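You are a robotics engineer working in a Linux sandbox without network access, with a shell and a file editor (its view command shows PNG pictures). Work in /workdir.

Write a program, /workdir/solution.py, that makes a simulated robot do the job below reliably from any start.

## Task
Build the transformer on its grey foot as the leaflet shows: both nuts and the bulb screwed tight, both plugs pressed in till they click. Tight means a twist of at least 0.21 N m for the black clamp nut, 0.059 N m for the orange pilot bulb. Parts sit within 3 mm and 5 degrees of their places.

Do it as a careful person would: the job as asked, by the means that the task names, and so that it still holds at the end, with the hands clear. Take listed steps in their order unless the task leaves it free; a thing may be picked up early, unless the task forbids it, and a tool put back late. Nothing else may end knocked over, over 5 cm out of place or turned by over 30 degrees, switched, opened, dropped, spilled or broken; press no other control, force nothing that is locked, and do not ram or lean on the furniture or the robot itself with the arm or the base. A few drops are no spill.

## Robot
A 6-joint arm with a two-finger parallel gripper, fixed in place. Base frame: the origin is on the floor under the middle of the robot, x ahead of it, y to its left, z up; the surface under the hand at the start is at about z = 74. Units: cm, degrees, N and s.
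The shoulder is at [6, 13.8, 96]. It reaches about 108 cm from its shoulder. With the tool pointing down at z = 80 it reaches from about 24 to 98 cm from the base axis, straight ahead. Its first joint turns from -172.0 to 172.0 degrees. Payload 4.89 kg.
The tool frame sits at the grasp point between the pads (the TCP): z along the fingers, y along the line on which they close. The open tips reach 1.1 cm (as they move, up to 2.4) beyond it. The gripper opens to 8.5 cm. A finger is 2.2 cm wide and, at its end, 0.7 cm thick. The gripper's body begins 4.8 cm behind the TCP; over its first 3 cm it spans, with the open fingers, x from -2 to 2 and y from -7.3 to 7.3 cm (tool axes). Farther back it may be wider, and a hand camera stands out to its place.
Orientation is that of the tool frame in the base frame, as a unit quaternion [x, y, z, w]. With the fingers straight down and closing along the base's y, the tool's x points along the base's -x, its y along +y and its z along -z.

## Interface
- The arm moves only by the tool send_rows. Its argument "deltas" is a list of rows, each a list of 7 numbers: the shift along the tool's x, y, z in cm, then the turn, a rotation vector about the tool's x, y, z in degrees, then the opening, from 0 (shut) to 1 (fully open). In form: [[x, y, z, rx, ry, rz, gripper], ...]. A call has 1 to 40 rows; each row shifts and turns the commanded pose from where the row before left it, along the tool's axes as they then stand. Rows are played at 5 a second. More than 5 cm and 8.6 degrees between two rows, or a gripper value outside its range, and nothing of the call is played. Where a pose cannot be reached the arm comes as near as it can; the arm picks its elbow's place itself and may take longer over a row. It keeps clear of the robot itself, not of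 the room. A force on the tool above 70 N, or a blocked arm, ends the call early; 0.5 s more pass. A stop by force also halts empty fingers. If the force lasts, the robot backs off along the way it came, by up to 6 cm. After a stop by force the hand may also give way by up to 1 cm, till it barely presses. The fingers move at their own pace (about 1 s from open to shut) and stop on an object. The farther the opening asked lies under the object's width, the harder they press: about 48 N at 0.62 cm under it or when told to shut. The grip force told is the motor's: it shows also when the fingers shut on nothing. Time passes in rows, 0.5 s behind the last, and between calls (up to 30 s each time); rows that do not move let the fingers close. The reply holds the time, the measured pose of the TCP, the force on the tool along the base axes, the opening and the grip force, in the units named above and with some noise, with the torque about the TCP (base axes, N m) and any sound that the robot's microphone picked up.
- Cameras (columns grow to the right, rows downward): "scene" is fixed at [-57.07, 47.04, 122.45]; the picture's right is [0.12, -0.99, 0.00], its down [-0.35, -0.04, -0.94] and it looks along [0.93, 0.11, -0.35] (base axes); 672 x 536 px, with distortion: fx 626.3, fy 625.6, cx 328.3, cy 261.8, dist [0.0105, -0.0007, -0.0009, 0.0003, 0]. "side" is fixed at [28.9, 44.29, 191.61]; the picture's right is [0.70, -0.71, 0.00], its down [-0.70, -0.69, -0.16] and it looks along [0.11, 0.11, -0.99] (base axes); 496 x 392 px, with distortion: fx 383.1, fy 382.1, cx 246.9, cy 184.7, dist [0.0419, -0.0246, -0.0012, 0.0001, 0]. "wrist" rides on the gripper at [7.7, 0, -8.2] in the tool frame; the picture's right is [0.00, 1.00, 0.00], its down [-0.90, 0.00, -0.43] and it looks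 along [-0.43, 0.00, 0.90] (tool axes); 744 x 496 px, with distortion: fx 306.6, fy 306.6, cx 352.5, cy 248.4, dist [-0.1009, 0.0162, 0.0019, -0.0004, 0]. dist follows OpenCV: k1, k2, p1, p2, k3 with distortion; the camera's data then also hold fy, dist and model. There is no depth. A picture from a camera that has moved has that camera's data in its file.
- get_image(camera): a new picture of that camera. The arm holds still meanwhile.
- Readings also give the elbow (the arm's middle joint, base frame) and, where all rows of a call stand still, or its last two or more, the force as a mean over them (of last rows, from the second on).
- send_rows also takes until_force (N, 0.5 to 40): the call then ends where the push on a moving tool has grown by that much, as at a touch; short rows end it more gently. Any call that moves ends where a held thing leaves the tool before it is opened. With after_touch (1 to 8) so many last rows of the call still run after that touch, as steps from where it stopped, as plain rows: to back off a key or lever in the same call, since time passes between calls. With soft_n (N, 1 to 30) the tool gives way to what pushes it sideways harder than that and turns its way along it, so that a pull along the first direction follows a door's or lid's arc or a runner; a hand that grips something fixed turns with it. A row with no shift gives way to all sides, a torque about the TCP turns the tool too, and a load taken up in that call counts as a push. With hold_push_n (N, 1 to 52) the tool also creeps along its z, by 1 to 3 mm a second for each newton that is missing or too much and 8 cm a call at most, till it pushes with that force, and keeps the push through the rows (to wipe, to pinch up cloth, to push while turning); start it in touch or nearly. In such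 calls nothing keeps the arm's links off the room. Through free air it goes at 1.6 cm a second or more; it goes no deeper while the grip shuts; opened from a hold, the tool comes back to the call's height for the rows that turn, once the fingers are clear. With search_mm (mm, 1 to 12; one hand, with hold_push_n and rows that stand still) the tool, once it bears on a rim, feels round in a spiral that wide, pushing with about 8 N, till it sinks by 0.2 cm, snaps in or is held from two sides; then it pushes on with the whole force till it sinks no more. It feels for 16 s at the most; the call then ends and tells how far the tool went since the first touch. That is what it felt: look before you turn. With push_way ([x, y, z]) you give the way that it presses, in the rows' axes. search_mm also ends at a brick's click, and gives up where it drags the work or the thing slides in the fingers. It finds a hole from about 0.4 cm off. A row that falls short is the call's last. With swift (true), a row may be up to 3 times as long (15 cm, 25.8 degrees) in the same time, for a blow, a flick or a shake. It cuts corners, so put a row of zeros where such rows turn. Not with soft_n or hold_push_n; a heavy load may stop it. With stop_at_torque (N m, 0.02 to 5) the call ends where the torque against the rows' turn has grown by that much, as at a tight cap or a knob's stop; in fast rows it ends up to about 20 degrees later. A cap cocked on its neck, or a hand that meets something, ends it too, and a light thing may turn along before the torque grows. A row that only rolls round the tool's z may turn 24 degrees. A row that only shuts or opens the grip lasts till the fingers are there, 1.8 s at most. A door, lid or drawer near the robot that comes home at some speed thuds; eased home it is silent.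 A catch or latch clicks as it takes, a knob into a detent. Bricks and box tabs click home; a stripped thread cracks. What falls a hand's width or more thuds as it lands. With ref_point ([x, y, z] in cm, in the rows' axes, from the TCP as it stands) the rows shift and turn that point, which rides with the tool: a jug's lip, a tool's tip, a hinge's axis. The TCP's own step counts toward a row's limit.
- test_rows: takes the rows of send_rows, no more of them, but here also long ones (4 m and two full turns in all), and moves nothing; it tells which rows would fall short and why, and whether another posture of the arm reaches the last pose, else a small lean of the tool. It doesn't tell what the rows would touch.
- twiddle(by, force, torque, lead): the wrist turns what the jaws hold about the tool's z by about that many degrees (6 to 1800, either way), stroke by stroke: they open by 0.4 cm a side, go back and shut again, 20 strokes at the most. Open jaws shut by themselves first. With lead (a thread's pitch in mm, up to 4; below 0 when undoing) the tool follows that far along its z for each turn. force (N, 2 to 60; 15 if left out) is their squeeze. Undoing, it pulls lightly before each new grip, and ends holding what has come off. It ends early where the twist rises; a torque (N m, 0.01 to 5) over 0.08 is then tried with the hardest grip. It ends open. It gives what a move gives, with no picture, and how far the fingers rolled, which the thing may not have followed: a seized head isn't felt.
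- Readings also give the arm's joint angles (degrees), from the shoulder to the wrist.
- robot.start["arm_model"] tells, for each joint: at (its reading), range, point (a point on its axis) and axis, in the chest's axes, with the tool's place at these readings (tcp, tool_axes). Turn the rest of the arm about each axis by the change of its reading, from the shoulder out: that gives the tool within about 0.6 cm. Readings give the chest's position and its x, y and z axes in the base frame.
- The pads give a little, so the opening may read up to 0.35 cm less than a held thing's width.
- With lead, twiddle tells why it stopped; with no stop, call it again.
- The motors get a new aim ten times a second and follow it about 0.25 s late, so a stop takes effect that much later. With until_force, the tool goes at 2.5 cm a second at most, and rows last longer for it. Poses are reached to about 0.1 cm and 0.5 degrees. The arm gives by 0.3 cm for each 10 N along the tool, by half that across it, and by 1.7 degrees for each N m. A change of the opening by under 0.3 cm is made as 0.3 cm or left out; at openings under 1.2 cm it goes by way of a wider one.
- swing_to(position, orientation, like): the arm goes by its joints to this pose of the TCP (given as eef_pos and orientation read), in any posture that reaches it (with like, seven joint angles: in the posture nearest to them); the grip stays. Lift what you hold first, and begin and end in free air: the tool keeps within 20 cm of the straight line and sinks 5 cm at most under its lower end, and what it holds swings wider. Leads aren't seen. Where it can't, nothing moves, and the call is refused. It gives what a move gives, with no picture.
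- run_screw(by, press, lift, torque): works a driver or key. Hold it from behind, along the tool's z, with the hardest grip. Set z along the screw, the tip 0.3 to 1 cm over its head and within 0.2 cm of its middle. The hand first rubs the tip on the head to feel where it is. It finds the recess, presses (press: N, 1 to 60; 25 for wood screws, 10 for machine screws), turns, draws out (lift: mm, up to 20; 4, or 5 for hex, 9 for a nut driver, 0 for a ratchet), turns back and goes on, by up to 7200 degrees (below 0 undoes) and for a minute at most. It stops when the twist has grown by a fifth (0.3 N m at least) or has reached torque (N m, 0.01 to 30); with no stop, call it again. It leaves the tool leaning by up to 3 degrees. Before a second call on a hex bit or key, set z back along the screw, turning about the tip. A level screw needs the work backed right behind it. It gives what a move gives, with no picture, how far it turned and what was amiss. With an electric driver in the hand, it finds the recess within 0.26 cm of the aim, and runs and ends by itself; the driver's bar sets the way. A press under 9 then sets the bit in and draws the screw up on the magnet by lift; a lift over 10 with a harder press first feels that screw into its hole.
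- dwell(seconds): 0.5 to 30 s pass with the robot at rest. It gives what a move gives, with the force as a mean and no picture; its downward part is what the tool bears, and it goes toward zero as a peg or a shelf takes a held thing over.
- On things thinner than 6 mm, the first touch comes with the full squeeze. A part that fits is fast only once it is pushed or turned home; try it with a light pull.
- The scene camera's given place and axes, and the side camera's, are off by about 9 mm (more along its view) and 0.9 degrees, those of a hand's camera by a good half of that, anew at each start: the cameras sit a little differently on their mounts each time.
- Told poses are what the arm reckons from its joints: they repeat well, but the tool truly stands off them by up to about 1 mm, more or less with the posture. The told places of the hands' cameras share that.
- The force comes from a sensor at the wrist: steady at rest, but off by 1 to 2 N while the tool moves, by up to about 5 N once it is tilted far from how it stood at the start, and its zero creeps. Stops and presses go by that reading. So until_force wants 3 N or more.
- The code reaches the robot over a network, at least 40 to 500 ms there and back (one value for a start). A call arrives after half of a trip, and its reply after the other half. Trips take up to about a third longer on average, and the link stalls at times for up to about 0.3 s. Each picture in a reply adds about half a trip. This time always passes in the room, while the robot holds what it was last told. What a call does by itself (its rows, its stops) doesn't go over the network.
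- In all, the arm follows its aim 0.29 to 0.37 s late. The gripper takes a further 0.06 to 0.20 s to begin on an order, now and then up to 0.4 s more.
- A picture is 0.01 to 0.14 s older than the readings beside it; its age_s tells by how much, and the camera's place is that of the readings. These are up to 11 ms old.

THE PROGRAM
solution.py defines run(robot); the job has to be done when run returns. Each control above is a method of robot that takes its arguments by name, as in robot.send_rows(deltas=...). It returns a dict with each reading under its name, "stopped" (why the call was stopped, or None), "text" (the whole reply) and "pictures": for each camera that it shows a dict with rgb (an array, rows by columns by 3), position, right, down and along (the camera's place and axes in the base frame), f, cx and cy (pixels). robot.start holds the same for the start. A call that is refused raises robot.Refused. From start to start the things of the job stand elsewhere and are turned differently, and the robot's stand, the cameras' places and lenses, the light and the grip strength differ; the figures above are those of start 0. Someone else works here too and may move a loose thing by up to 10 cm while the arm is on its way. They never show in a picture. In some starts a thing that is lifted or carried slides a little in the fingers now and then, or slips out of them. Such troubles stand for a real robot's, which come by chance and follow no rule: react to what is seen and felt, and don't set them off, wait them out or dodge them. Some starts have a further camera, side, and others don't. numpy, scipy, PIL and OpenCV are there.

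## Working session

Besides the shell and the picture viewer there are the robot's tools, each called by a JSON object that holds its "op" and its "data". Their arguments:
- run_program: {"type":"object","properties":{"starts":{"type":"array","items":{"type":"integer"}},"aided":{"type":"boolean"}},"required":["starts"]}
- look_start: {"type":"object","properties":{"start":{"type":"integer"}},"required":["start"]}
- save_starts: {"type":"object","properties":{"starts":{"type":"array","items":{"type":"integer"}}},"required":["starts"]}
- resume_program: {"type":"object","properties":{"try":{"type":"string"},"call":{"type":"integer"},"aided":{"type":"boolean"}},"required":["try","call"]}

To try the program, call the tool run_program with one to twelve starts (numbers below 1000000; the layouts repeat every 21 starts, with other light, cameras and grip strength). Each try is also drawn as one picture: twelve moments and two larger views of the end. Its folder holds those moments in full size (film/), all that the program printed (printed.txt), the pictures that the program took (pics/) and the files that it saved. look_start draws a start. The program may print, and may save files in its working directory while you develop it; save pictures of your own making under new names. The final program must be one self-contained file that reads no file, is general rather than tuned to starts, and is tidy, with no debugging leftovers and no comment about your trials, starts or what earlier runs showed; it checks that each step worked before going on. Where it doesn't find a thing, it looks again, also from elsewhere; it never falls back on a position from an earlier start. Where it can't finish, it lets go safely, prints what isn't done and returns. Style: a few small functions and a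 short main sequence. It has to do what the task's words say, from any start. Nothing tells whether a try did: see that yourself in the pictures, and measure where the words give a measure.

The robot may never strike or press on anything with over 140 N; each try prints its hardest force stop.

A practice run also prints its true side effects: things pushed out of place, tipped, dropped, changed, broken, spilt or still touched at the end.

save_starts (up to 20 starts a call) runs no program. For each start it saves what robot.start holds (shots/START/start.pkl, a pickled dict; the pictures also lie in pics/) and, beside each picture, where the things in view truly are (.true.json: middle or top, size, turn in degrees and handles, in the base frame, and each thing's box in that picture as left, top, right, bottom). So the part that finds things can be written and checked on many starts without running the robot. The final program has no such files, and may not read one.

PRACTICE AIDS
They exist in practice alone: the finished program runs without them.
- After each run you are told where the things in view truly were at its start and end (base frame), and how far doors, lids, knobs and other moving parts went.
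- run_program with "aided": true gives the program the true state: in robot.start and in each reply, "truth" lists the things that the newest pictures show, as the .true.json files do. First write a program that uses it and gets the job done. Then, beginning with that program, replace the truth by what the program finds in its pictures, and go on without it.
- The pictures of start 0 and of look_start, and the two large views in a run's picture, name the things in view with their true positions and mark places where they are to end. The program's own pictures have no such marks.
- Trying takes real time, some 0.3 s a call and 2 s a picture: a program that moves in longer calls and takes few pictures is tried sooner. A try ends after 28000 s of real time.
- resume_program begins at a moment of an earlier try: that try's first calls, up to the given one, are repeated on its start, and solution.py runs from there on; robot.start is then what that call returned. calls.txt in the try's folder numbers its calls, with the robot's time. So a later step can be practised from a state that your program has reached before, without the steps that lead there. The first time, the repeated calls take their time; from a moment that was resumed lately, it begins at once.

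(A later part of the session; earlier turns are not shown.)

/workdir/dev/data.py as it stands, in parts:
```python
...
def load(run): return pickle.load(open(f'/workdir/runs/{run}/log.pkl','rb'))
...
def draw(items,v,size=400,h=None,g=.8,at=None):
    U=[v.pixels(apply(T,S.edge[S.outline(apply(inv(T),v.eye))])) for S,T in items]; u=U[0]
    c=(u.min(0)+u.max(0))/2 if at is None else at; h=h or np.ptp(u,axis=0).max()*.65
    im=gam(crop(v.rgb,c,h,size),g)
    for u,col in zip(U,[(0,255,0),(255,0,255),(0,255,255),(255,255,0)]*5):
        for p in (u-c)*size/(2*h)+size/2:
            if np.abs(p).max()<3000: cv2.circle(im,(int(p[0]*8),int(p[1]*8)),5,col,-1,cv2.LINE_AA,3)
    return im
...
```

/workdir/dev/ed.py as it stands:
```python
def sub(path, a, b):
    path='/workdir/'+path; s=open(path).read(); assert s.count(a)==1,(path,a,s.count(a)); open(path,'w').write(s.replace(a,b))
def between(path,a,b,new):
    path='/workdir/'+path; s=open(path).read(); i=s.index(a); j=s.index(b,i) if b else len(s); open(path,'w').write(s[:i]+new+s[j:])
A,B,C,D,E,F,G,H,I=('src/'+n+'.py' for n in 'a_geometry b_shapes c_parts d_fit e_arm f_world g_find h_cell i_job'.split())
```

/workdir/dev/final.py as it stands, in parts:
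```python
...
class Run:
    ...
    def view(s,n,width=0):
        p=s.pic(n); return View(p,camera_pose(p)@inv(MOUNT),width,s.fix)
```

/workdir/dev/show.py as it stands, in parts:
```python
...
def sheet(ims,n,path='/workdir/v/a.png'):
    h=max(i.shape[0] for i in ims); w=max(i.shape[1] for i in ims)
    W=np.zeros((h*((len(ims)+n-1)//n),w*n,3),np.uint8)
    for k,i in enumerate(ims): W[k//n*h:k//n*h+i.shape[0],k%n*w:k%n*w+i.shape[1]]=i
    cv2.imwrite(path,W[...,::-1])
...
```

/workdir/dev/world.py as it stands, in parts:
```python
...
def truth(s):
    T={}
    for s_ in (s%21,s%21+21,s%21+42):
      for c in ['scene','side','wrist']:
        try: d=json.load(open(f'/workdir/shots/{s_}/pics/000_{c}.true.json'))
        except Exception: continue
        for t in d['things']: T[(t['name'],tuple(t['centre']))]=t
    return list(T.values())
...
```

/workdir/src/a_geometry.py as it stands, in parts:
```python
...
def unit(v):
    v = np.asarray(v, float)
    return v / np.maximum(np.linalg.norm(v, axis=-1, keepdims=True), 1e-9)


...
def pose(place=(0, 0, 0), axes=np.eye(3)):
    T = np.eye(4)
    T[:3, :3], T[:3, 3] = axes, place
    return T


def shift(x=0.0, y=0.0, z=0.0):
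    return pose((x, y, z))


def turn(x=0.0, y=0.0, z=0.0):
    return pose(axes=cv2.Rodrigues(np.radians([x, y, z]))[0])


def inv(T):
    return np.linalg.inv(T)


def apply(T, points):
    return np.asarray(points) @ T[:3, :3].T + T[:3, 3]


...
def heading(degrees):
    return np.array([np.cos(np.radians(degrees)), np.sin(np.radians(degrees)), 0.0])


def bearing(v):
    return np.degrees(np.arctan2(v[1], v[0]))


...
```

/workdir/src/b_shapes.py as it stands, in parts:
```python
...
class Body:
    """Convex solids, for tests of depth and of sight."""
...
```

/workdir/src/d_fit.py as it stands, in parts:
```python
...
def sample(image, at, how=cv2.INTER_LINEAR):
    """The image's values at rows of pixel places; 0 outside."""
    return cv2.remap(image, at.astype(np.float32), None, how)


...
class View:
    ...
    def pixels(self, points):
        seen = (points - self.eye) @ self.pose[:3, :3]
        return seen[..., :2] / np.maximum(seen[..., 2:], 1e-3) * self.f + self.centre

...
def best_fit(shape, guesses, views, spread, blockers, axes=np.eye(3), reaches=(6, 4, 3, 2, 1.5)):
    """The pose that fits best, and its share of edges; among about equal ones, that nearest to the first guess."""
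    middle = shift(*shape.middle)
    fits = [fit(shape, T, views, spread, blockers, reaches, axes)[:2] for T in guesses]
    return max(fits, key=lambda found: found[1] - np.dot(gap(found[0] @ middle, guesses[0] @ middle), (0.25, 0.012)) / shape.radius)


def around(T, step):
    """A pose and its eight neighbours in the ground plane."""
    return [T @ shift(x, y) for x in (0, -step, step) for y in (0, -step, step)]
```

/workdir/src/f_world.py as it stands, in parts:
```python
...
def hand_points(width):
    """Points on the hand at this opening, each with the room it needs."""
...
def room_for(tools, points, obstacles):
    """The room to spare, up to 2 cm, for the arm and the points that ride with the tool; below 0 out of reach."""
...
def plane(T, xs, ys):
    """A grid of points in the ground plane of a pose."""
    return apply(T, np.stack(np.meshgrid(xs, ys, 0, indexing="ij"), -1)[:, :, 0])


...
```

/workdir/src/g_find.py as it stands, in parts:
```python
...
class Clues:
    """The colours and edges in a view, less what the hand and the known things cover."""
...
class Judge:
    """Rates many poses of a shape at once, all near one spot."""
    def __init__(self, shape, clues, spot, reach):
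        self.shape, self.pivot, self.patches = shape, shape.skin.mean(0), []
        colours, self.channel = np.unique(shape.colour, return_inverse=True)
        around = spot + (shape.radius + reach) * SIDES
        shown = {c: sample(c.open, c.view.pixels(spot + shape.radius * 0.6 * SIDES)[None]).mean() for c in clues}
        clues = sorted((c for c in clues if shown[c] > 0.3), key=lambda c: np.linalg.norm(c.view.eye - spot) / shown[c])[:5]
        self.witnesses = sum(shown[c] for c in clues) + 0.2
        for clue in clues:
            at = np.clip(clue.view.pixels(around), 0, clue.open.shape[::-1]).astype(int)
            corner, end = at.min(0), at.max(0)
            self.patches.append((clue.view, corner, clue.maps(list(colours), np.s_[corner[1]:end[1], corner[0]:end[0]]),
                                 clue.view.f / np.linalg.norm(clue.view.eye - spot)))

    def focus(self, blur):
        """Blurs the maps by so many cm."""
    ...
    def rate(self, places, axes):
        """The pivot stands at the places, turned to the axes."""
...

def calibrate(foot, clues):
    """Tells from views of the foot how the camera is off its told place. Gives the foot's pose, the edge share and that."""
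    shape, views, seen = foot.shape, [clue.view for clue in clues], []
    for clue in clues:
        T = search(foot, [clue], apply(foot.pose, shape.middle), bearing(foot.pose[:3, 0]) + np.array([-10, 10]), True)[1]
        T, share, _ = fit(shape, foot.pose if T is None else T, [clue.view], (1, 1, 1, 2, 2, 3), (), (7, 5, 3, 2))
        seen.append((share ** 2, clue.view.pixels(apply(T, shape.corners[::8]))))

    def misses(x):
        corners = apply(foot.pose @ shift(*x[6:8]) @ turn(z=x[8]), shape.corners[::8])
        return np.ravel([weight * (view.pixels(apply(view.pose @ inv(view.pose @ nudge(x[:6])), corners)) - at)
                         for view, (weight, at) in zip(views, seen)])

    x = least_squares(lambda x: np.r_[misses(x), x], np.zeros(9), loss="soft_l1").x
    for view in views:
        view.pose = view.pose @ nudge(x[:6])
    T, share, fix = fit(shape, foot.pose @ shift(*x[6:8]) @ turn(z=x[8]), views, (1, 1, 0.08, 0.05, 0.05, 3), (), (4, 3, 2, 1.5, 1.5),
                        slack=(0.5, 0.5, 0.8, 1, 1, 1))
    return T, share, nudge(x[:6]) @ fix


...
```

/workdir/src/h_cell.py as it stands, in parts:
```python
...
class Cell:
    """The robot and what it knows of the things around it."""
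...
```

View /workdir/v/a.png

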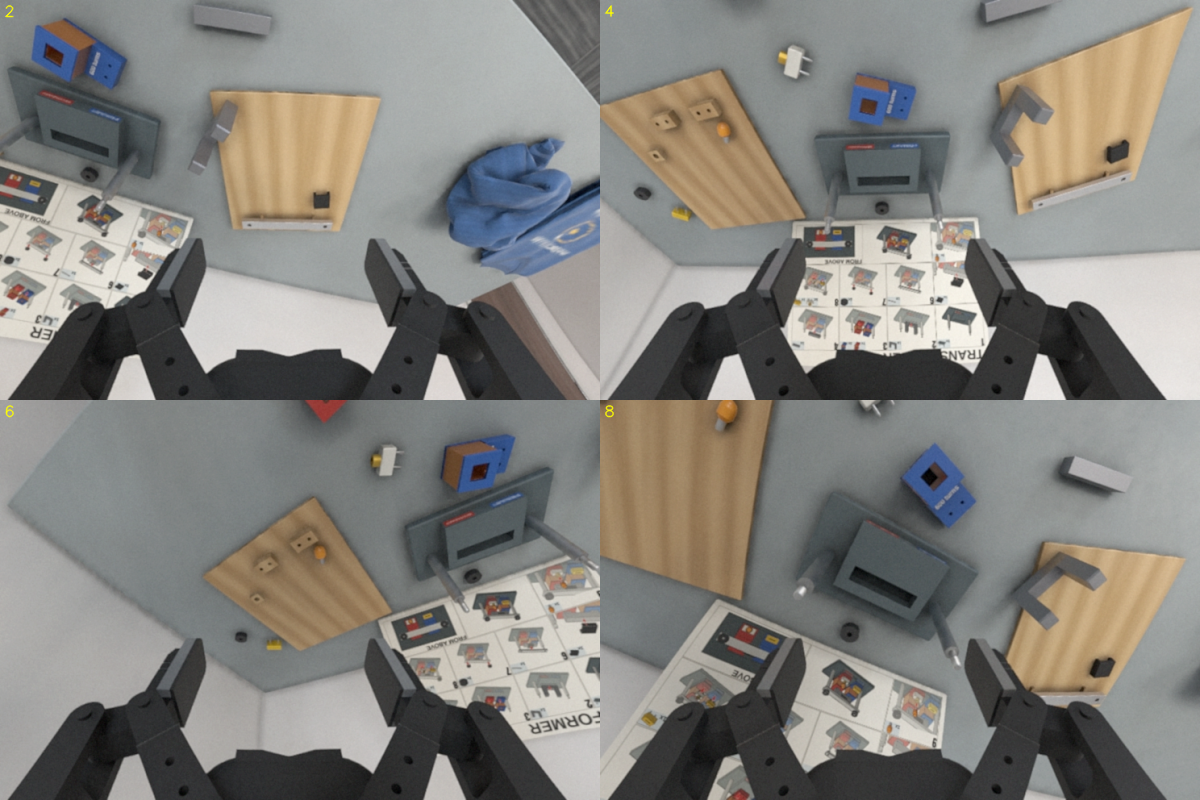

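```bash
cd /workdir/dev && cat > leaf.py <<'E'
# leaflet finding on logged runs against the truth
from data import *
import glob,os,re,pickle
import a_geometry
from world import truth,setup
def firsts():
    if os.path.exists('firsts.pkl'): return pickle.load(open('firsts.pkl','rb'))
    out={}
    for d in sorted(glob.glob('/workdir/runs/0[0-9]*_start*/log.pkl')):
        name=d.split('/')[-2]
        if int(name[:3])<20: continue
        D=pickle.load(open(d,'rb'))
        L=[l for l in D['log'] if l['n']<=32]
        if len(L)<16 or L[0]['r']['clock']>1: continue
        out[name]=(L,D['states'][32])
    pickle.dump(out,open('firsts.pkl','wb')); return out
W=pickle.load(open('/workdir/dev/worlds.pkl','rb'))
if __name__=='__main__':
  for L in range(21):
    foot,leaf,l,r=W[L][0],*W[L][-3:]
    between=pose((l[:3,3]+r[:3,3])/2)@turn(z=bearing(r[:3,3]-l[:3,3]))
    T=inv(between)@leaf
    print(L,T[:2,3],round(bearing(T[:3,0])),leaf[:2,3],round(bearing(leaf[:3,0])),(inv(leaf)@l)[:2,3],(inv(leaf)@r)[:2,3],(inv(leaf)@foot)[:2,3])
  print(list(firsts()))
E
cat mkworlds.py; OMP_NUM_THREADS=1 python leaf.py
```

```text
# collects start poses (found by the program) per layout into worlds.pkl
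from data import *
import glob,os
W=pickle.load(open('worlds.pkl','rb')) if os.path.exists('worlds.pkl') else {}
if not W:
  C=pickle.load(open('close.pkl','rb'))
  for run,o in C.items():
    D=load(run); cell=Cell(Fake); tr=truth_of(D,cell); P=[o['foot'],*o['parts']]
    for k,th in enumerate(cell.parts):
        if P[k+1] is None and th in tr: P[k+1]=rough(th,tr[th])
    P+=[rough(t,tr[t]) if t in tr else None for t in (cell.leaflet,*cell.boards)]
    W[int(run.split('start')[1])%21]=P
for d in sorted(glob.glob('/workdir/runs/0[2-9]*/log.pkl')):
    L=int(d.split('start')[1].split('/')[0])%21
    if ('seen',d) in W: continue
    W['seen',d]=1; S=pickle.load(open(d,'rb')).get('states')
    if S and min(S)<60 and all(p is not None for p,_ in S[min(S)]['poses']): W[L]=[p for p,_ in S[min(S)]['poses']]
pickle.dump(W,open('worlds.pkl','wb')); print({k:[i for i,p in enumerate(v) if p is None] for k,v in W.items() if isinstance(k,int)})
0 [-1.46 27.88] 2 [60.9  71.89] -45 [-33.15 -26.9 ] [ 34.41 -28.92] [ -2.03 -23.55]
1 [-0.94 27.2 ] 2 [88.31 -6.98] -90 [-35.36 -26.12] [ 35.56 -28.3 ] [  0.01 -23.75]
2 [-0.05 27.1 ] -2 [89.52 43.05] -44 [-35.09 -28.13] [ 36.77 -26.04] [ -1.56 -21.62]
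3 [ 0.04 25.56] 0 [37.97 83.17] 0 [-31.16 -25.82] [ 31.5 -25.3] [ -1.01 -25.6 ]
4 [ 0.69 28.36] -1 [47.76 83.16] 0 [-35.02 -29.07] [ 34.79 -27.67] [  0.01 -25.45]
5 [-2.05 26.93] 0 [93.2  16.99] -90 [-32.18 -27.11] [ 36.58 -26.73] [ -1.   -21.38]
6 [ 2.11 24.47] -2 [44.05 81.78] 1 [-37.6  -25.48] [ 34.68 -23.56] [ -4.38 -21.21]
7 [ 0.94 29.75] -1 [37.64 83.57] 1 [-35.18 -30.57] [ 34.68 -28.95] [  4.17 -24.79]
8 [-0.19 29.76] -1 [88.39 -7.94] -90 [-34.32 -30.46] [ 35.89 -29.04] [  2.84 -23.97]
9 [ 2.16 26.81] 2 [88.51 -9.18] -90 [-33.9  -25.58] [ 27.62 -27.84] [ -2.18 -25.31]
10 [ 0.71 26.61] 0 [88.22 -8.02] -90 [-37.07 -26.58] [ 35.61 -26.63] [ -0.32 -25.04]
11 [ 2.72 25.12] -1 [38.  83.1] 0 [-35.5 -25.5] [ 30.6 -24.8] [ -2.21 -25.59]
12 [ 2.19 26.71] 2 [49.6  83.59] 0 [-37.74 -25.17] [ 31.17 -28.02] [ -1.5  -25.57]
13 [-2.61 26.65] -5 [73.3 65.6] -45 [-26.8 -29.2] [ 36.84 -23.41] [  4.6  -23.91]
14 [ 0.68 23.93] 3 [88.21  1.84] -90 [-35.63 -22.38] [ 32.17 -25.37] [  0.71 -25.21]
15 [-0.41 25.22] -2 [93.25  7.06] -90 [-34.35 -26.16] [ 36.53 -24.24] [ -1.17 -25.26]
16 [-1.4  28.04] 3 [43.32 83.56] 0 [-33.36 -26.21] [ 33.   -29.95] [ -1.35 -24.55]
17 [-0.6  27.86] 3 [38.01 83.24] 0 [-33.97 -26.4 ] [ 32.72 -29.32] [ -4.85 -24.7 ]
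18 [ 0.75 28.35] -3 [93.1  7. ] -90 [-34.3 -30.2] [ 35.8 -26.5] [ -3.92 -22.67]
19 [ 3.41 27.89] -4 [ 70.94 -68.03] -135 [-34.81 -30.55] [ 32.13 -25.59] [  0.08 -25.44]
20 [-1.63 28.04] -3 [ 77.95 -61.05] -135 [-29.86 -29.87] [ 36.46 -25.92] [  1.86 -25.32]
['020_start0', '020_start1', '021_start0', '021_start2', '021_start3', '024_start4', '024_start5', '026_start6', '026_start7', '026_start8', '027_start10', '027_start12', '027_start2', '027_start9', '029_start10', '029_start14', '029_start15', '029_start16', '030_start0', '030_start1', '030_start17', '030_start19', '030_start20', '030_start3', '030_start32', '030_start5', '031_start25', '031_start31', '031_start40', '031_start45', '031_start47', '031_start55', '031_start63', '031_start80']
```

```bash
cd /workdir/dev && ls ../runs/031_start40 ../runs/030_start20; cat > t.py <<'E'
from leaf import *
for L in range(21):
    T=[t for t in truth(L) if 'leaflet' in t['name']]
    print(L,T and (T[0]['centre'],T[0]['yaw']),W[L][-3][:2,3])
E
OMP_NUM_THREADS=1 python t.py; grep -l leaflet ../runs/030_start20/* 
```

```text
../runs/030_start20:
calls.txt
film
film.png
log.pkl
log.txt
pics
printed.txt
solution.py

../runs/031_start40:
calls.txt
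film
film.png
log.pkl
log.txt
pics
printed.txt
solution.py
0 [] [60.9  71.89]
1 ([88.1, -8.0, 87.3], -90.0) [88.31 -6.98]
2 [] [89.52 43.05]
3 [] [37.97 83.17]
4 [] [47.76 83.16]
5 [] [93.2  16.99]
6 [] [44.05 81.78]
7 [] [37.64 83.57]
8 [] [88.39 -7.94]
9 [] [88.51 -9.18]
10 [] [88.22 -8.02]
11 [] [38.  83.1]
12 [] [49.6  83.59]
13 ([73.3, 65.6, 87.3], -45.0) [73.3 65.6]
14 [] [88.21  1.84]
15 [] [93.25  7.06]
16 [] [43.32 83.56]
17 ([38.0, 83.1, 87.3], 0.0) [38.01 83.24]
18 ([93.1, 7.0, 87.3], -90.0) [93.1  7. ]
19 [] [ 70.94 -68.03]
20 [] [ 77.95 -61.05]
../runs/030_start20/log.txtgrep: ../runs/030_start20/film: Is a directory
grep: ../runs/030_start20/pics: Is a directory
```

```bash
cd /workdir/dev && cat > t.py <<'E'
from leaf import *
F=firsts()
for name in ['031_start40','030_start19','030_start20','030_start1','031_start45']:
    Ls,S=F[name]; vs=[view(l) for l in Ls if l['cam']=='wrist' and l['n']>0][:3]
    P=[p for p,_ in S['poses']]; cell=Cell(Fake); l,r=P[-2:]
    between=pose((l[:3,3]+r[:3,3])/2)@turn(z=bearing(r[:3,3]-l[:3,3]))
    ahead=pose((*SHOULDER[:2],BENCH))@turn(z=bearing(between[:3,3]-SHOULDER))
    ground = np.array([apply(ahead, r * heading(b)) for r in range(45, 76, 2) for b in range(-45, 46, 2)])
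    known=[(b.shape,T) for b,T in zip(cell.boards,(l,r))]
    clues=[Clues(v,ground,known) for v in vs]
    t=time.time()
    J=Judge(cell.leaflet.shape,clues,apply(between,(0,25,8)),20); J.focus(.5)
    G=np.array([between@shift(x,y)@turn(z=a) for x in range(-20,21) for y in range(12,46) for a in range(-10,11,2)])
    R=J.rate((G@pose(J.pivot))[:,:3,3],G[:,:3,:3]); o=np.argsort(-R)
    print(name,'found',P[-3][:2,3],time.time()-t)
    got=[]
    for i in o:
        if all(np.linalg.norm(G[i][:2,3]-g)>3 for g in got):
            got.append(G[i][:2,3]); print('   ',G[i][:2,3],round(bearing(G[i][:3,0])),round(R[i],2))
            if len(got)>3: break
E
OMP_NUM_THREADS=1 python t.py
```

```text
031_start40 found [ 79.86 -85.13] 0.618276834487915
    [ 72.42 -66.32] -133 0.36
    [ 79.38 -84.25] -141 0.33
    [ 69.05 -68.69] -137 0.3
    [ 63.81 -74.74] -133 0.28
030_start19 found [ 70.94 -68.03] 0.6112701892852783
    [ 72.59 -66.28] -133 0.43
    [ 69.98 -69.3 ] -137 0.36
    [ 86.56 -73.06] -131 0.34
    [ 74.56 -64.01] -133 0.33
030_start20 found [ 77.95 -61.05] 0.6135919094085693
    [ 78.16 -60.75] -134 0.24
    [ 72.85 -66.73] -136 0.22
    [ 80.9  -59.17] -132 0.21
    [ 70.85 -68.97] -134 0.18
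030_start1 found [88.31 -6.98] 0.6362414360046387
    [88.19 -4.91] -90 0.49
    [88.09 -7.91] -90 0.46
    [ 88.82 -15.93] -88 0.36
    [106.24  -3.5 ] -94 0.36
031_start45 found [38.84 83.4 ] 0.6403439044952393
    [40.97 83.78] -4 0.32
    [49.96 84.85] 2 0.32
    [35.96 84.74] 2 0.3
    [ 44.84 100.81] 0 0.27
```

```bash
cd /workdir/dev && cat > t.py <<'E'
from leaf import *
F=firsts(); ims=[]
for name,T in [('031_start40',shift(65.6,-73.2,74)@turn(z=-136)),('030_start20',None),('031_start45',shift(38,83.1,74))]:
    Ls,S=F[name]; vs=[view(l,S['fix']) for l in Ls if l['cam']=='wrist' and l['n']>0][:3]
    P=[p for p,_ in S['poses']]; cell=Cell(Fake); sh=cell.leaflet.shape
    for v in vs:
        ims.append(draw([(sh,P[-3])]+([(sh,T)] if T is not None else []),v,400,h=300,at=np.array([392,268])))
sheet(ims,3)
E
OMP_NUM_THREADS=1 python t.py
```

```text
(no output)
```

View /workdir/v/a.png

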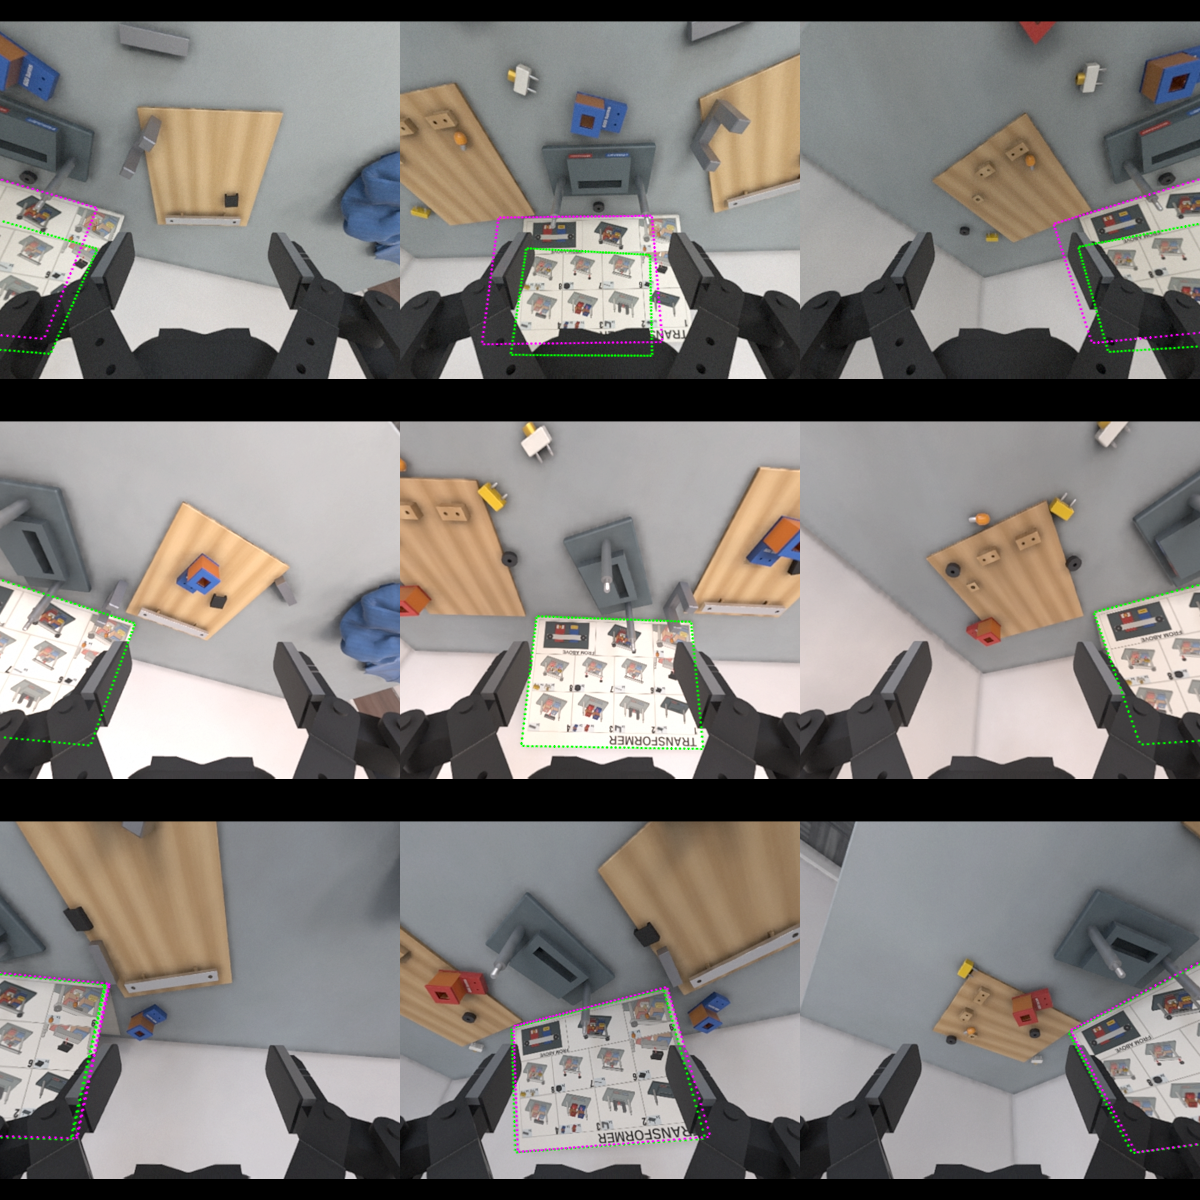

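```bash
cd /workdir/dev && cat > t.py <<'E'
from leaf import *
D=load('031_start40'); S=D['states'][32]; cell=Cell(Fake); sh=cell.leaflet.shape
A=shift(71.0,-68.0,74)@turn(z=-135); B=shift(65.6,-73.2,74)@turn(z=-136)
for l in D['log']:
    if l['cam']!='wrist' or l['n']<2: continue
    v=view(l,S['fix'])
    a=best_fit(sh,around(A,1),[v],(.5,.5,.01,.01,.01,.5),(),reaches=(3,2))[1]; b=best_fit(sh,around(B,1),[v],(.5,.5,.01,.01,.01,.5),(),reaches=(3,2))[1]
    T=tp(l['r']); r=room_for(np.array([T]),hand_points(round(l['r']['gripper_width'],1)),[(Body([PROP]),A)])[0]
    print(l['n'],'%.2f %.2f r%.1f'%(a,b,r),end=' | ')
    if l['n']>130: break
E
OMP_NUM_THREADS=1 python t.py
```

```text
2 0.83 0.70 r2.0 | 4 0.82 0.59 r2.0 | 6 0.82 0.64 r2.0 | 8 0.82 0.62 r2.0 | 10 0.85 0.85 r2.0 | 12 0.83 0.66 r2.0 | 14 0.71 0.57 r2.0 | 16 0.82 0.76 r2.0 | 18 0.91 0.74 r2.0 | 20 0.53 0.49 r2.0 | 22 0.33 0.51 r2.0 | 24 0.26 0.51 r-0.4 | 26 0.31 0.29 r2.0 | 28 0.00 0.05 r2.0 | 30 0.50 0.43 r2.0 | 32 0.54 0.77 r2.0 | 34 0.71 0.75 r2.0 | 36 0.67 0.68 r2.0 | 38 0.51 0.52 r2.0 | 40 0.00 0.00 r2.0 | 42 0.25 0.28 r2.0 | 44 0.00 0.00 r2.0 | 46 0.00 0.00 r2.0 | 48 0.00 0.15 r2.0 | 51 0.70 0.76 r2.0 | 59 0.39 0.71 r2.0 | 61 0.67 0.71 r2.0 | 63 0.74 0.64 r2.0 | 65 0.52 0.67 r2.0 | 67 0.33 0.30 r2.0 | 69 0.73 0.61 r2.0 | 71 0.00 0.00 r2.0 | 73 0.00 0.00 r2.0 | 76 0.00 0.00 r2.0 | 84 0.67 0.59 r2.0 | 86 0.00 0.00 r2.0 | 89 0.32 0.62 r2.0 | 95 0.85 0.85 r2.0 | 97 0.85 0.85 r2.0 | 102 0.85 0.85 r2.0 | 104 0.68 0.78 r2.0 | 106 0.00 0.00 r2.0 | 108 0.63 0.56 r2.0 | 111 0.00 0.00 r2.0 | 117 0.80 0.69 r2.0 | 119 0.82 0.70 r2.0 | 124 0.84 0.69 r2.0 | 126 0.85 0.74 r2.0 | 128 0.54 0.65 r2.0 | 130 0.13 0.00 r2.0 | 132 0.08 0.00 r2.0 | 
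```

```bash
cd /workdir/dev && python - <<'E'
from ed import *
sub(G,'''def calibrate(foot, clues):''','''def find_leaflet(views, guess, step):
    """Where the leaflet stands, within 12 steps of the guess: its lower rim is brighter than what lies around it.

    Gives the share of the rim that shows so, and the pose.
    """
    slope = unit(PROP[1] - PROP[0])
    rim = [(PROP[0] + x * X, slope) for x in np.linspace(1, 41, 12)]
    rim += [(PROP[i] + h * slope, inward) for i, inward in ((0, X), (3, -X)) for h in np.linspace(1, 14, 8)]
    pairs = np.array([point + side * (0.3 + 0.6 * step) * inward for point, inward in rim for side in (1, -1)])
    poses = np.array([guess @ shift(x * step, y * step) @ turn(z=angle * step)
                      for x, y, angle in itertools.product(range(-12, 13), range(-12, 13), range(-12, 13, 2))])
    places, votes, voters = pairs @ poses[:, :3, :3].transpose(0, 2, 1) + poses[:, None, :3, 3], 0, 0
    for view in views:
        at = view.pixels(places)
        shown, bright = sample(view.valid, at), np.log(sample(cv2.blur(view.rgb[..., 2], (3, 3)), at) + 8.0)
        shown = shown[:, ::2] * shown[:, 1::2]
        votes, voters = votes + (np.clip((bright[:, ::2] - bright[:, 1::2]) / 0.3, -1, 1) * shown).sum(1), voters + shown.sum(1)
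    return votes.max() / (voters[votes.argmax()] + 5), poses[votes.argmax()]


def calibrate(foot, clues):''')
E
cat > t.py <<'E'
from leaf import *
F=firsts()
for name,(Ls,S) in F.items():
    L=[l for l in Ls if l['cam']=='wrist' and l['n']>0]
    P=[p for p,_ in S['poses']]; l,r=P[-2:]
    between=pose((l[:3,3]+r[:3,3])/2)@turn(z=bearing(r[:3,3]-l[:3,3])); between[2,3]=BENCH
    t=time.time()
    m,T=find_leaflet([view(l) for l in L[:3]],between@shift(y=27),1)
    m2,T2=find_leaflet([view(l,S['fix']) for l in L[:8]],T,.25)
    print(name,P[-3][:2,3],round(bearing(P[-3][:3,0]),1),'|',round(m,2),T[:2,3],round(bearing(T[:3,0]),1),'|',round(m2,2),T2[:2,3],round(bearing(T2[:3,0]),1),round(time.time()-t,1))
E
OMP_NUM_THREADS=1 python t.py
```

```text
020_start0 [60.67 71.86] -44.6 | 0.75 [59.9  71.68] -45.2 | 0.82 [60.43 71.86] -44.2 0.7
020_start1 [88.22 -7.92] -90.1 | 0.84 [87.13 -6.88] -89.9 | 0.86 [88.13 -7.88] -89.9 0.6
021_start0 [60.7  71.84] -44.7 | 0.75 [59.91 71.7 ] -45.2 | 0.82 [60.44 71.87] -44.2 0.6
021_start2 [89.69 44.13] -44.8 | 0.56 [88.9  40.75] -32.5 | 0.34 [88.44 39.56] -35.0 0.6
021_start3 [37.95 83.19] 0.0 | 0.79 [36.94 82.6 ] 0.4 | 0.71 [37.93 83.11] 0.4 0.6
024_start4 [47.76 83.16] 0.2 | 0.65 [47.08 82.78] 1.4 | 0.84 [47.83 83.05] 0.4 0.6
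024_start5 [93.19 16.97] -90.1 | 0.78 [92.27 16.93] -89.7 | 0.84 [93.02 17.18] -89.7 0.6
026_start6 [44.05 81.78] 1.2 | 0.84 [43.96 81.31] 2.7 | 0.82 [43.95 81.56] 0.7 0.6
026_start7 [37.64 83.57] 0.5 | 0.69 [37.66 84.83] -0.1 | 0.78 [37.66 83.58] 0.9 0.6
026_start8 [88.39 -7.94] -90.2 | 0.86 [88.62 -7.12] -89.0 | 0.8 [88.13 -7.88] -89.5 0.6
027_start10 [88.23 -8.03] -90.1 | 0.76 [88.63 -7.33] -88.2 | 0.87 [88.15 -8.09] -89.7 0.6
027_start12 [49.6  83.59] 0.2 | 0.67 [49.39 82.89] -0.1 | 0.71 [49.89 83.39] 0.4 0.6
027_start2 [89.52 43.05] -44.0 | 0.59 [89.49 42.94] -46.3 | 0.69 [89.31 42.77] -45.3 0.6
027_start9 [88.51 -9.18] -90.3 | 0.8 [88.71 -9.04] -90.4 | 0.82 [88.46 -9.03] -90.4 0.6
029_start10 [88.22 -8.02] -90.1 | 0.78 [88.62 -7.32] -88.2 | 0.87 [88.14 -8.08] -89.7 0.6
029_start14 [88.21  1.84] -90.3 | 0.73 [88.31  2.52] -88.8 | 0.77 [88.08  1.76] -90.3 0.6
029_start15 [93.25  7.06] -89.9 | 0.66 [93.04  6.64] -90.4 | 0.74 [93.3   7.14] -89.4 0.6
029_start16 [43.32 83.56] -0.4 | 0.69 [42.66 82.55] 0.4 | 0.79 [43.15 83.31] -0.6 0.6
030_start0 [60.9  71.89] -45.5 | 0.75 [59.89 71.69] -45.2 | 0.82 [60.6  71.69] -43.7 0.6
030_start1 [88.31 -6.98] -90.1 | 0.84 [88.12 -6.91] -89.9 | 0.85 [88.12 -7.66] -90.4 0.6
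030_start17 [38.01 83.24] -0.2 | 0.79 [37.62 83.39] -0.7 | 0.83 [38.11 83.14] 0.3 0.6
030_start19 [ 70.94 -68.03] -135.1 | 0.7 [ 70.53 -67.14] -134.8 | 0.68 [ 70.88 -67.84] -135.3 0.6
030_start20 [ 77.95 -61.05] -135.1 | 0.64 [ 78.83 -60.  ] -133.6 | 0.76 [ 77.97 -60.9 ] -135.1 0.6
030_start3 [37.97 83.17] -0.0 | 0.79 [36.94 82.6 ] 0.4 | 0.71 [37.93 83.11] 0.4 0.6
030_start32 [39.67 83.26] 0.4 | 0.65 [38.16 82.89] -1.0 | 0.78 [37.91 83.15] 0.0 0.6
030_start5 [93.2  16.99] -90.0 | 0.79 [93.26 16.94] -91.7 | 0.84 [93.02 17.19] -90.2 0.6
031_start25 [47.97 83.33] -0.1 | 0.81 [47.61 83.16] -0.4 | 0.76 [47.86 83.16] -0.4 0.6
031_start31 [88.44 -8.08] -90.4 | 0.82 [88.67 -8.31] -90.1 | 0.82 [88.17 -7.81] -90.1 0.6
031_start40 [ 79.86 -85.13] -143.1 | 0.63 [ 69.7  -67.94] -134.9 | 0.73 [ 70.59 -68.11] -134.9 0.6
031_start45 [38.84 83.4 ] 0.2 | 0.75 [38.97 83.76] 0.4 | 0.81 [37.97 83.26] -0.6 0.6
031_start47 [93.35 17.07] -90.0 | 0.8 [93.35 17.04] -91.7 | 0.84 [93.1 17.3] -90.2 0.6
031_start55 [73.31 65.77] -44.6 | 0.78 [73.1  66.17] -45.6 | 0.81 [73.28 65.63] -44.6 0.6
031_start63 [60.47 71.93] -44.3 | 0.73 [60.63 73.91] -43.1 | 0.81 [60.34 71.78] -44.1 0.6
031_start80 [38.05 83.1 ] -0.1 | 0.66 [38.59 82.25] -0.5 | 0.69 [38.09 83.01] -0.0 0.6
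```

```bash
cd /workdir/dev && python - <<'E'
from ed import *
sub(G,"range(-12, 13), range(-12, 13), range(-12, 13, 2))])","range(-12, 13), range(-12, 13), range(-8, 9, 2))])")
E
cat > t.py <<'E'
from leaf import *
F=firsts(); ims=[]
for name in ['021_start2','027_start2']:
    Ls,S=F[name]
    L=[l for l in Ls if l['cam']=='wrist' and l['n']>0]
    P=[p for p,_ in S['poses']]; l,r=P[-2:]
    between=pose((l[:3,3]+r[:3,3])/2)@turn(z=bearing(r[:3,3]-l[:3,3])); between[2,3]=BENCH
    m,T=find_leaflet([view(l) for l in L[:3]],between@shift(y=27),1)
    vs=[view(l,S['fix']) for l in L[:8]]
    m1,T1=find_leaflet(vs,between@shift(y=27),1)
    m2,T2=find_leaflet(vs,T1,.25)
    print(name,[(round(m,2),T[:2,3],round(bearing(T[:3,0]),1)) for m,T in((m,T),(m1,T1),(m2,T2))])
    sh=Cell(Fake).leaflet.shape
    for v in vs[:3]+[vs[3]]: ims.append(draw([(sh,T2),(sh,T)],v,300,h=330,at=np.array([392,268])))
sheet(ims,4)
E
OMP_NUM_THREADS=1 python t.py
```

```text
021_start2 [(np.float64(0.52), array([97.62, 35.48]), np.float64(-46.5)), (np.float64(0.56), array([88.83, 42.16]), np.float64(-46.5)), (np.float64(0.68), array([89.2 , 42.51]), np.float64(-45.5))]
027_start2 [(np.float64(0.59), array([89.49, 42.94]), np.float64(-46.3)), (np.float64(0.58), array([88.82, 42.21]), np.float64(-46.3)), (np.float64(0.7), array([89.36, 42.72]), np.float64(-45.3))]
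```

View /workdir/v/a.png

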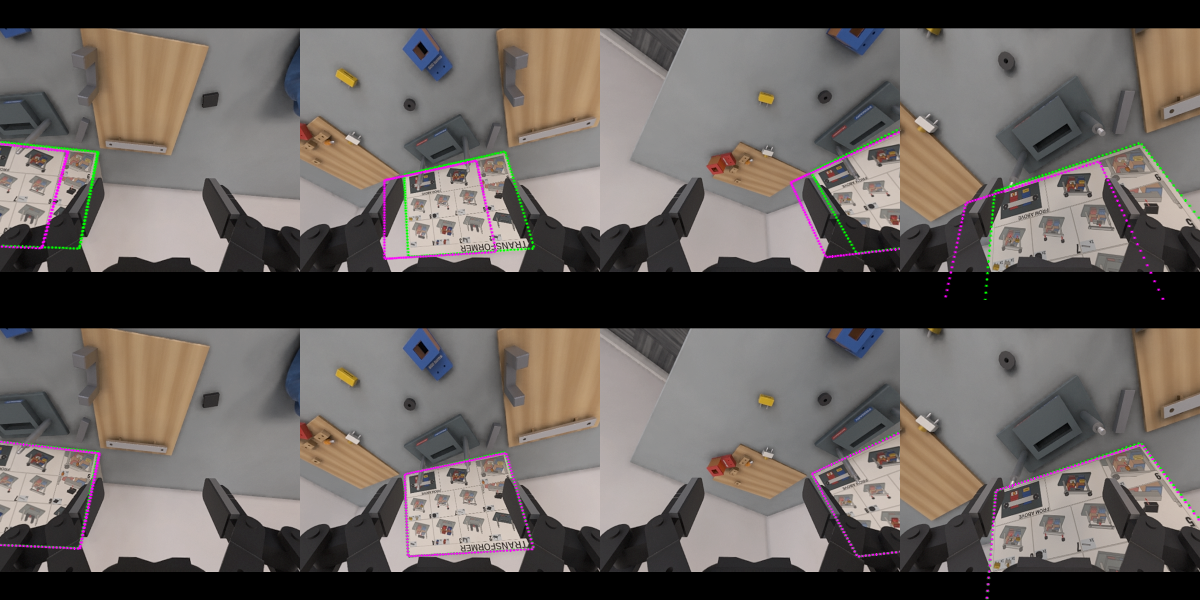

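```bash
cd /workdir/dev && python - <<'E'
from ed import *
sub(G,"def find_leaflet(views, guess, step):","def find_leaflet(clues, guess, step):")
sub(G,'''    for view in views:
        at = view.pixels(places)
        shown, bright = sample(view.valid, at), np.log(sample(cv2.blur(view.rgb[..., 2], (3, 3)), at) + 8.0)
''','''    for clue in clues:
        at = clue.view.pixels(places)
        shown, bright = sample(clue.open, at), np.log(sample(cv2.blur(clue.view.rgb[..., 2], (3, 3)), at) + 8.0)
''')
E
cat > t.py <<'E'
from leaf import *
F=firsts()
for name,(Ls,S) in F.items():
    L=[l for l in Ls if l['cam']=='wrist' and l['n']>0]
    P=[p for p,_ in S['poses']]; l,r=P[-2:]
    between=pose((l[:3,3]+r[:3,3])/2)@turn(z=bearing(r[:3,3]-l[:3,3])); between[2,3]=BENCH
    g=plane(between,range(-30,30,3),range(-20,10,3)).reshape(-1,3)
    m,T=find_leaflet([Clues(view(l),g,[]) for l in L[:3]],between@shift(y=27),1)
    cl=[Clues(view(l,S['fix']),g,[]) for l in L[:8]]
    m1,T1=find_leaflet(cl,T,1)
    m2,T2=find_leaflet(cl,T1,.25)
    print(name,'%.2f %.2f %.2f'%(m,m1,m2),'coarse off',np.array(gap(T,T2)),np.array(gap(T1,T2)),T2[:2,3],round(bearing(T2[:3,0]),1))
E
OMP_NUM_THREADS=1 python t.py
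```

```text
020_start0 0.75 0.87 0.88 coarse off [0.56 1.  ] [0.56 1.  ] [60.43 71.86] -44.2
020_start1 0.84 0.91 0.92 coarse off [1.41 0.  ] [0. 0.] [88.13 -7.88] -89.9
021_start0 0.75 0.88 0.88 coarse off [0.56 1.  ] [0.56 1.  ] [60.44 71.87] -44.2
021_start2 0.69 0.68 0.66 coarse off [12.28  1.  ] [0.79 1.  ] [97.35 34.8 ] -45.5
021_start3 0.79 0.90 0.91 coarse off [1.12 0.5 ] [0.5 0.5] [37.93 83.11] -0.1
024_start4 0.66 0.93 0.93 coarse off [0.79 1.5 ] [0.79 0.5 ] [47.83 83.03] -0.1
024_start5 0.78 0.74 0.91 coarse off [0.79 0.5 ] [0.35 0.5 ] [93.02 17.18] -90.2
026_start6 0.84 0.91 0.90 coarse off [0.25 0.  ] [0.25 0.  ] [43.96 81.56] 0.7
026_start7 0.71 0.70 0.89 coarse off [1.25 1.  ] [0.75 1.  ] [37.66 83.58] 0.9
026_start8 0.91 0.63 0.87 coarse off [0.71 1.  ] [0.71 1.  ] [88.13 -7.63] -90.0
027_start10 0.77 0.81 0.89 coarse off [0.73 2.  ] [0.71 0.  ] [88.12 -7.86] -90.2
027_start12 0.86 0.88 0.87 coarse off [0.57 2.  ] [0.56 0.  ] [49.71 83.39] -0.1
027_start2 0.72 0.69 0.87 coarse off [1.06 1.  ] [0.75 1.  ] [89.31 42.72] -45.3
027_start9 0.80 0.80 0.90 coarse off [0.25 0.5 ] [0.25 0.5 ] [88.46 -9.03] -89.9
029_start10 0.79 0.80 0.89 coarse off [0.73 2.  ] [0.71 0.  ] [88.11 -7.85] -90.2
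029_start14 0.74 0.81 0.87 coarse off [0.79 1.5 ] [0.79 0.5 ] [88.05  1.77] -90.3
029_start15 0.74 0.85 0.83 coarse off [0.9 1. ] [0.56 1.  ] [93.3   7.18] -89.4
029_start16 0.69 0.81 0.88 coarse off [0.88 0.5 ] [0.56 1.5 ] [43.14 83.29] -0.1
030_start0 0.75 0.87 0.88 coarse off [0.56 1.  ] [0.56 1.  ] [60.42 71.87] -44.2
030_start1 0.83 0.91 0.91 coarse off [1.41 0.5 ] [0.  0.5] [88.12 -7.87] -89.4
030_start17 0.83 0.79 0.90 coarse off [0.35 0.5 ] [0.35 0.5 ] [37.86 83.14] -0.2
030_start19 0.85 0.63 0.59 coarse off [11.79  0.5 ] [0.75 0.5 ] [ 62.95 -76.17] -135.3
030_start20 0.79 0.86 0.87 coarse off [1.25 1.5 ] [0.25 0.5 ] [ 77.96 -60.9 ] -135.1
030_start3 0.79 0.90 0.91 coarse off [1.12 0.5 ] [0.5 0.5] [37.93 83.11] -0.1
030_start32 0.83 0.83 0.86 coarse off [0.35 1.  ] [0.79 1.  ] [37.91 83.15] 0.0
030_start5 0.79 0.75 0.91 coarse off [0.35 2.  ] [0.35 2.  ] [93.   17.18] -89.7
031_start25 0.86 0.90 0.92 coarse off [0.25 0.  ] [0.25 0.  ] [47.86 83.16] -0.4
031_start31 0.87 0.83 0.87 coarse off [0.71 0.  ] [0.71 0.  ] [88.17 -7.81] -90.1
031_start40 0.85 0.84 0.88 coarse off [0.9 0.5] [0.56 0.5 ] [ 70.59 -68.11] -134.4
031_start45 0.84 0.88 0.92 coarse off [1.12 1.  ] [0.5 1. ] [37.97 83.26] -0.6
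031_start47 0.81 0.76 0.90 coarse off [0.35 1.5 ] [0.35 0.5 ] [93.09 17.29] -90.2
031_start55 0.83 0.86 0.91 coarse off [0.56 1.  ] [0.56 1.  ] [73.28 65.63] -44.6
031_start63 0.77 0.91 0.89 coarse off [1.47 1.  ] [0.35 1.  ] [60.29 71.82] -44.1
031_start80 0.84 0.82 0.90 coarse off [1.06 0.5 ] [0.35 0.5 ] [37.84 83.01] -0.0
```

```bash
cd /workdir/dev && python - <<'E'
from ed import *
between(G,'''    for clue in clues:
        at = clue.view.pixels(places)
        shown, bright''','def calibrate','''    for clue in clues:
        at, blank = clue.view.pixels(places), cv2.morphologyEx(cv2.blur(clue.view.rgb[..., 2], (3, 3)), cv2.MORPH_CLOSE, np.ones((15, 15)))
        shown, bright = sample(clue.open, at), np.log(sample(blank, at) + 8.0)
        shown = shown[:, ::2] * shown[:, 1::2]
        votes, voters = votes + (np.clip((bright[:, ::2] - bright[:, 1::2]) / 0.3, -1, 1) * shown).sum(1), voters + shown.sum(1)
    shares = votes / (voters + 10)
    return shares.max(), poses[shares.argmax()]


''')
E
OMP_NUM_THREADS=1 python t.py | cut -c5-
```

```text
start0 0.70 0.84 0.81 coarse off [0.56 1.  ] [0.56 1.  ] [60.43 71.86] -44.2
start1 0.76 0.89 0.85 coarse off [1. 0.] [0. 0.] [88.13 -7.91] -89.9
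start0 0.70 0.84 0.81 coarse off [0.56 1.  ] [0.56 1.  ] [60.44 71.87] -44.2
start2 0.70 0.75 0.82 coarse off [1.27 1.5 ] [0.35 1.5 ] [89.45 42.6 ] -45.0
start3 0.75 0.85 0.81 coarse off [0.75 0.  ] [0.75 0.  ] [37.93 83.36] 0.4
start4 0.65 0.89 0.87 coarse off [0.56 0.5 ] [0.56 0.5 ] [47.58 83.06] -0.1
start5 0.74 0.80 0.85 coarse off [0.35 1.5 ] [0.35 0.5 ] [93.02 17.18] -90.2
start6 0.78 0.89 0.85 coarse off [0.56 0.5 ] [0.56 0.5 ] [44.2  81.81] 1.2
start7 0.74 0.80 0.85 coarse off [1.25 3.  ] [0.25 1.  ] [37.62 83.58] 0.9
start8 0.82 0.70 0.82 coarse off [0.78 1.  ] [0.35 1.  ] [88.39 -7.87] -90.0
start10 0.72 0.78 0.83 coarse off [0.53 1.5 ] [0.9 0.5] [88.37 -7.86] -89.7
start12 0.76 0.84 0.81 coarse off [0.56 0.  ] [0.56 0.  ] [49.64 83.39] -0.1
start2 0.70 0.74 0.83 coarse off [1.27 1.5 ] [0.79 1.5 ] [89.43 42.64] -44.8
start9 0.78 0.80 0.84 coarse off [0.  0.5] [0.  0.5] [88.71 -9.04] -89.9
start10 0.73 0.78 0.83 coarse off [0.53 1.5 ] [0.9 0.5] [88.36 -7.85] -89.7
start14 0.70 0.79 0.80 coarse off [0.5 1.5] [0.5 0.5] [88.31  2.02] -90.3
start15 0.71 0.82 0.78 coarse off [0.9 0.5] [0.56 0.5 ] [93.3   7.18] -89.9
start16 0.74 0.82 0.79 coarse off [0.5 1.5] [0.5 1.5] [43.22 83.5 ] -0.1
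start0 0.70 0.83 0.81 coarse off [0.56 1.  ] [0.56 1.  ] [60.42 71.87] -44.2
start1 0.76 0.88 0.84 coarse off [1. 0.] [0. 0.] [88.12 -7.91] -89.9
start17 0.77 0.80 0.84 coarse off [0.35 2.5 ] [0.35 0.5 ] [37.86 83.14] -0.2
start19 0.74 0.81 0.80 coarse off [1.12 0.  ] [0.5 0. ] [ 70.89 -68.2 ] -134.8
start20 0.73 0.83 0.80 coarse off [0.25 3.  ] [0.25 1.  ] [ 77.98 -60.92] -134.6
start3 0.74 0.86 0.82 coarse off [0.75 0.  ] [0.75 0.  ] [37.93 83.36] 0.4
start32 0.72 0.82 0.80 coarse off [0.35 1.  ] [0.35 1.  ] [37.9  83.14] 0.0
start5 0.76 0.80 0.84 coarse off [0.35 1.5 ] [0.35 0.5 ] [93.01 17.19] -90.2
start25 0.80 0.89 0.85 coarse off [0.56 0.5 ] [0.56 0.5 ] [48.11 83.41] 0.1
start31 0.77 0.76 0.81 coarse off [0.56 0.5 ] [0.9 0.5] [88.42 -7.81] -89.6
start40 0.74 0.81 0.83 coarse off [1.25 0.  ] [0.25 0.  ] [ 70.94 -68.11] -134.9
start45 0.79 0.85 0.86 coarse off [1.12 0.5 ] [0.5 0.5] [37.97 83.26] -0.1
start47 0.75 0.82 0.81 coarse off [0.25 1.5 ] [0.25 0.5 ] [93.34 17.29] -90.2
start55 0.74 0.85 0.83 coarse off [0.5 1.5] [0.5 1.5] [73.45 65.81] -44.1
start63 0.69 0.87 0.80 coarse off [1.37 1.  ] [0.56 1.  ] [60.47 71.99] -44.1
start80 0.75 0.81 0.82 coarse off [0.75 0.5 ] [0.25 0.5 ] [37.88 83.26] -0.0
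```

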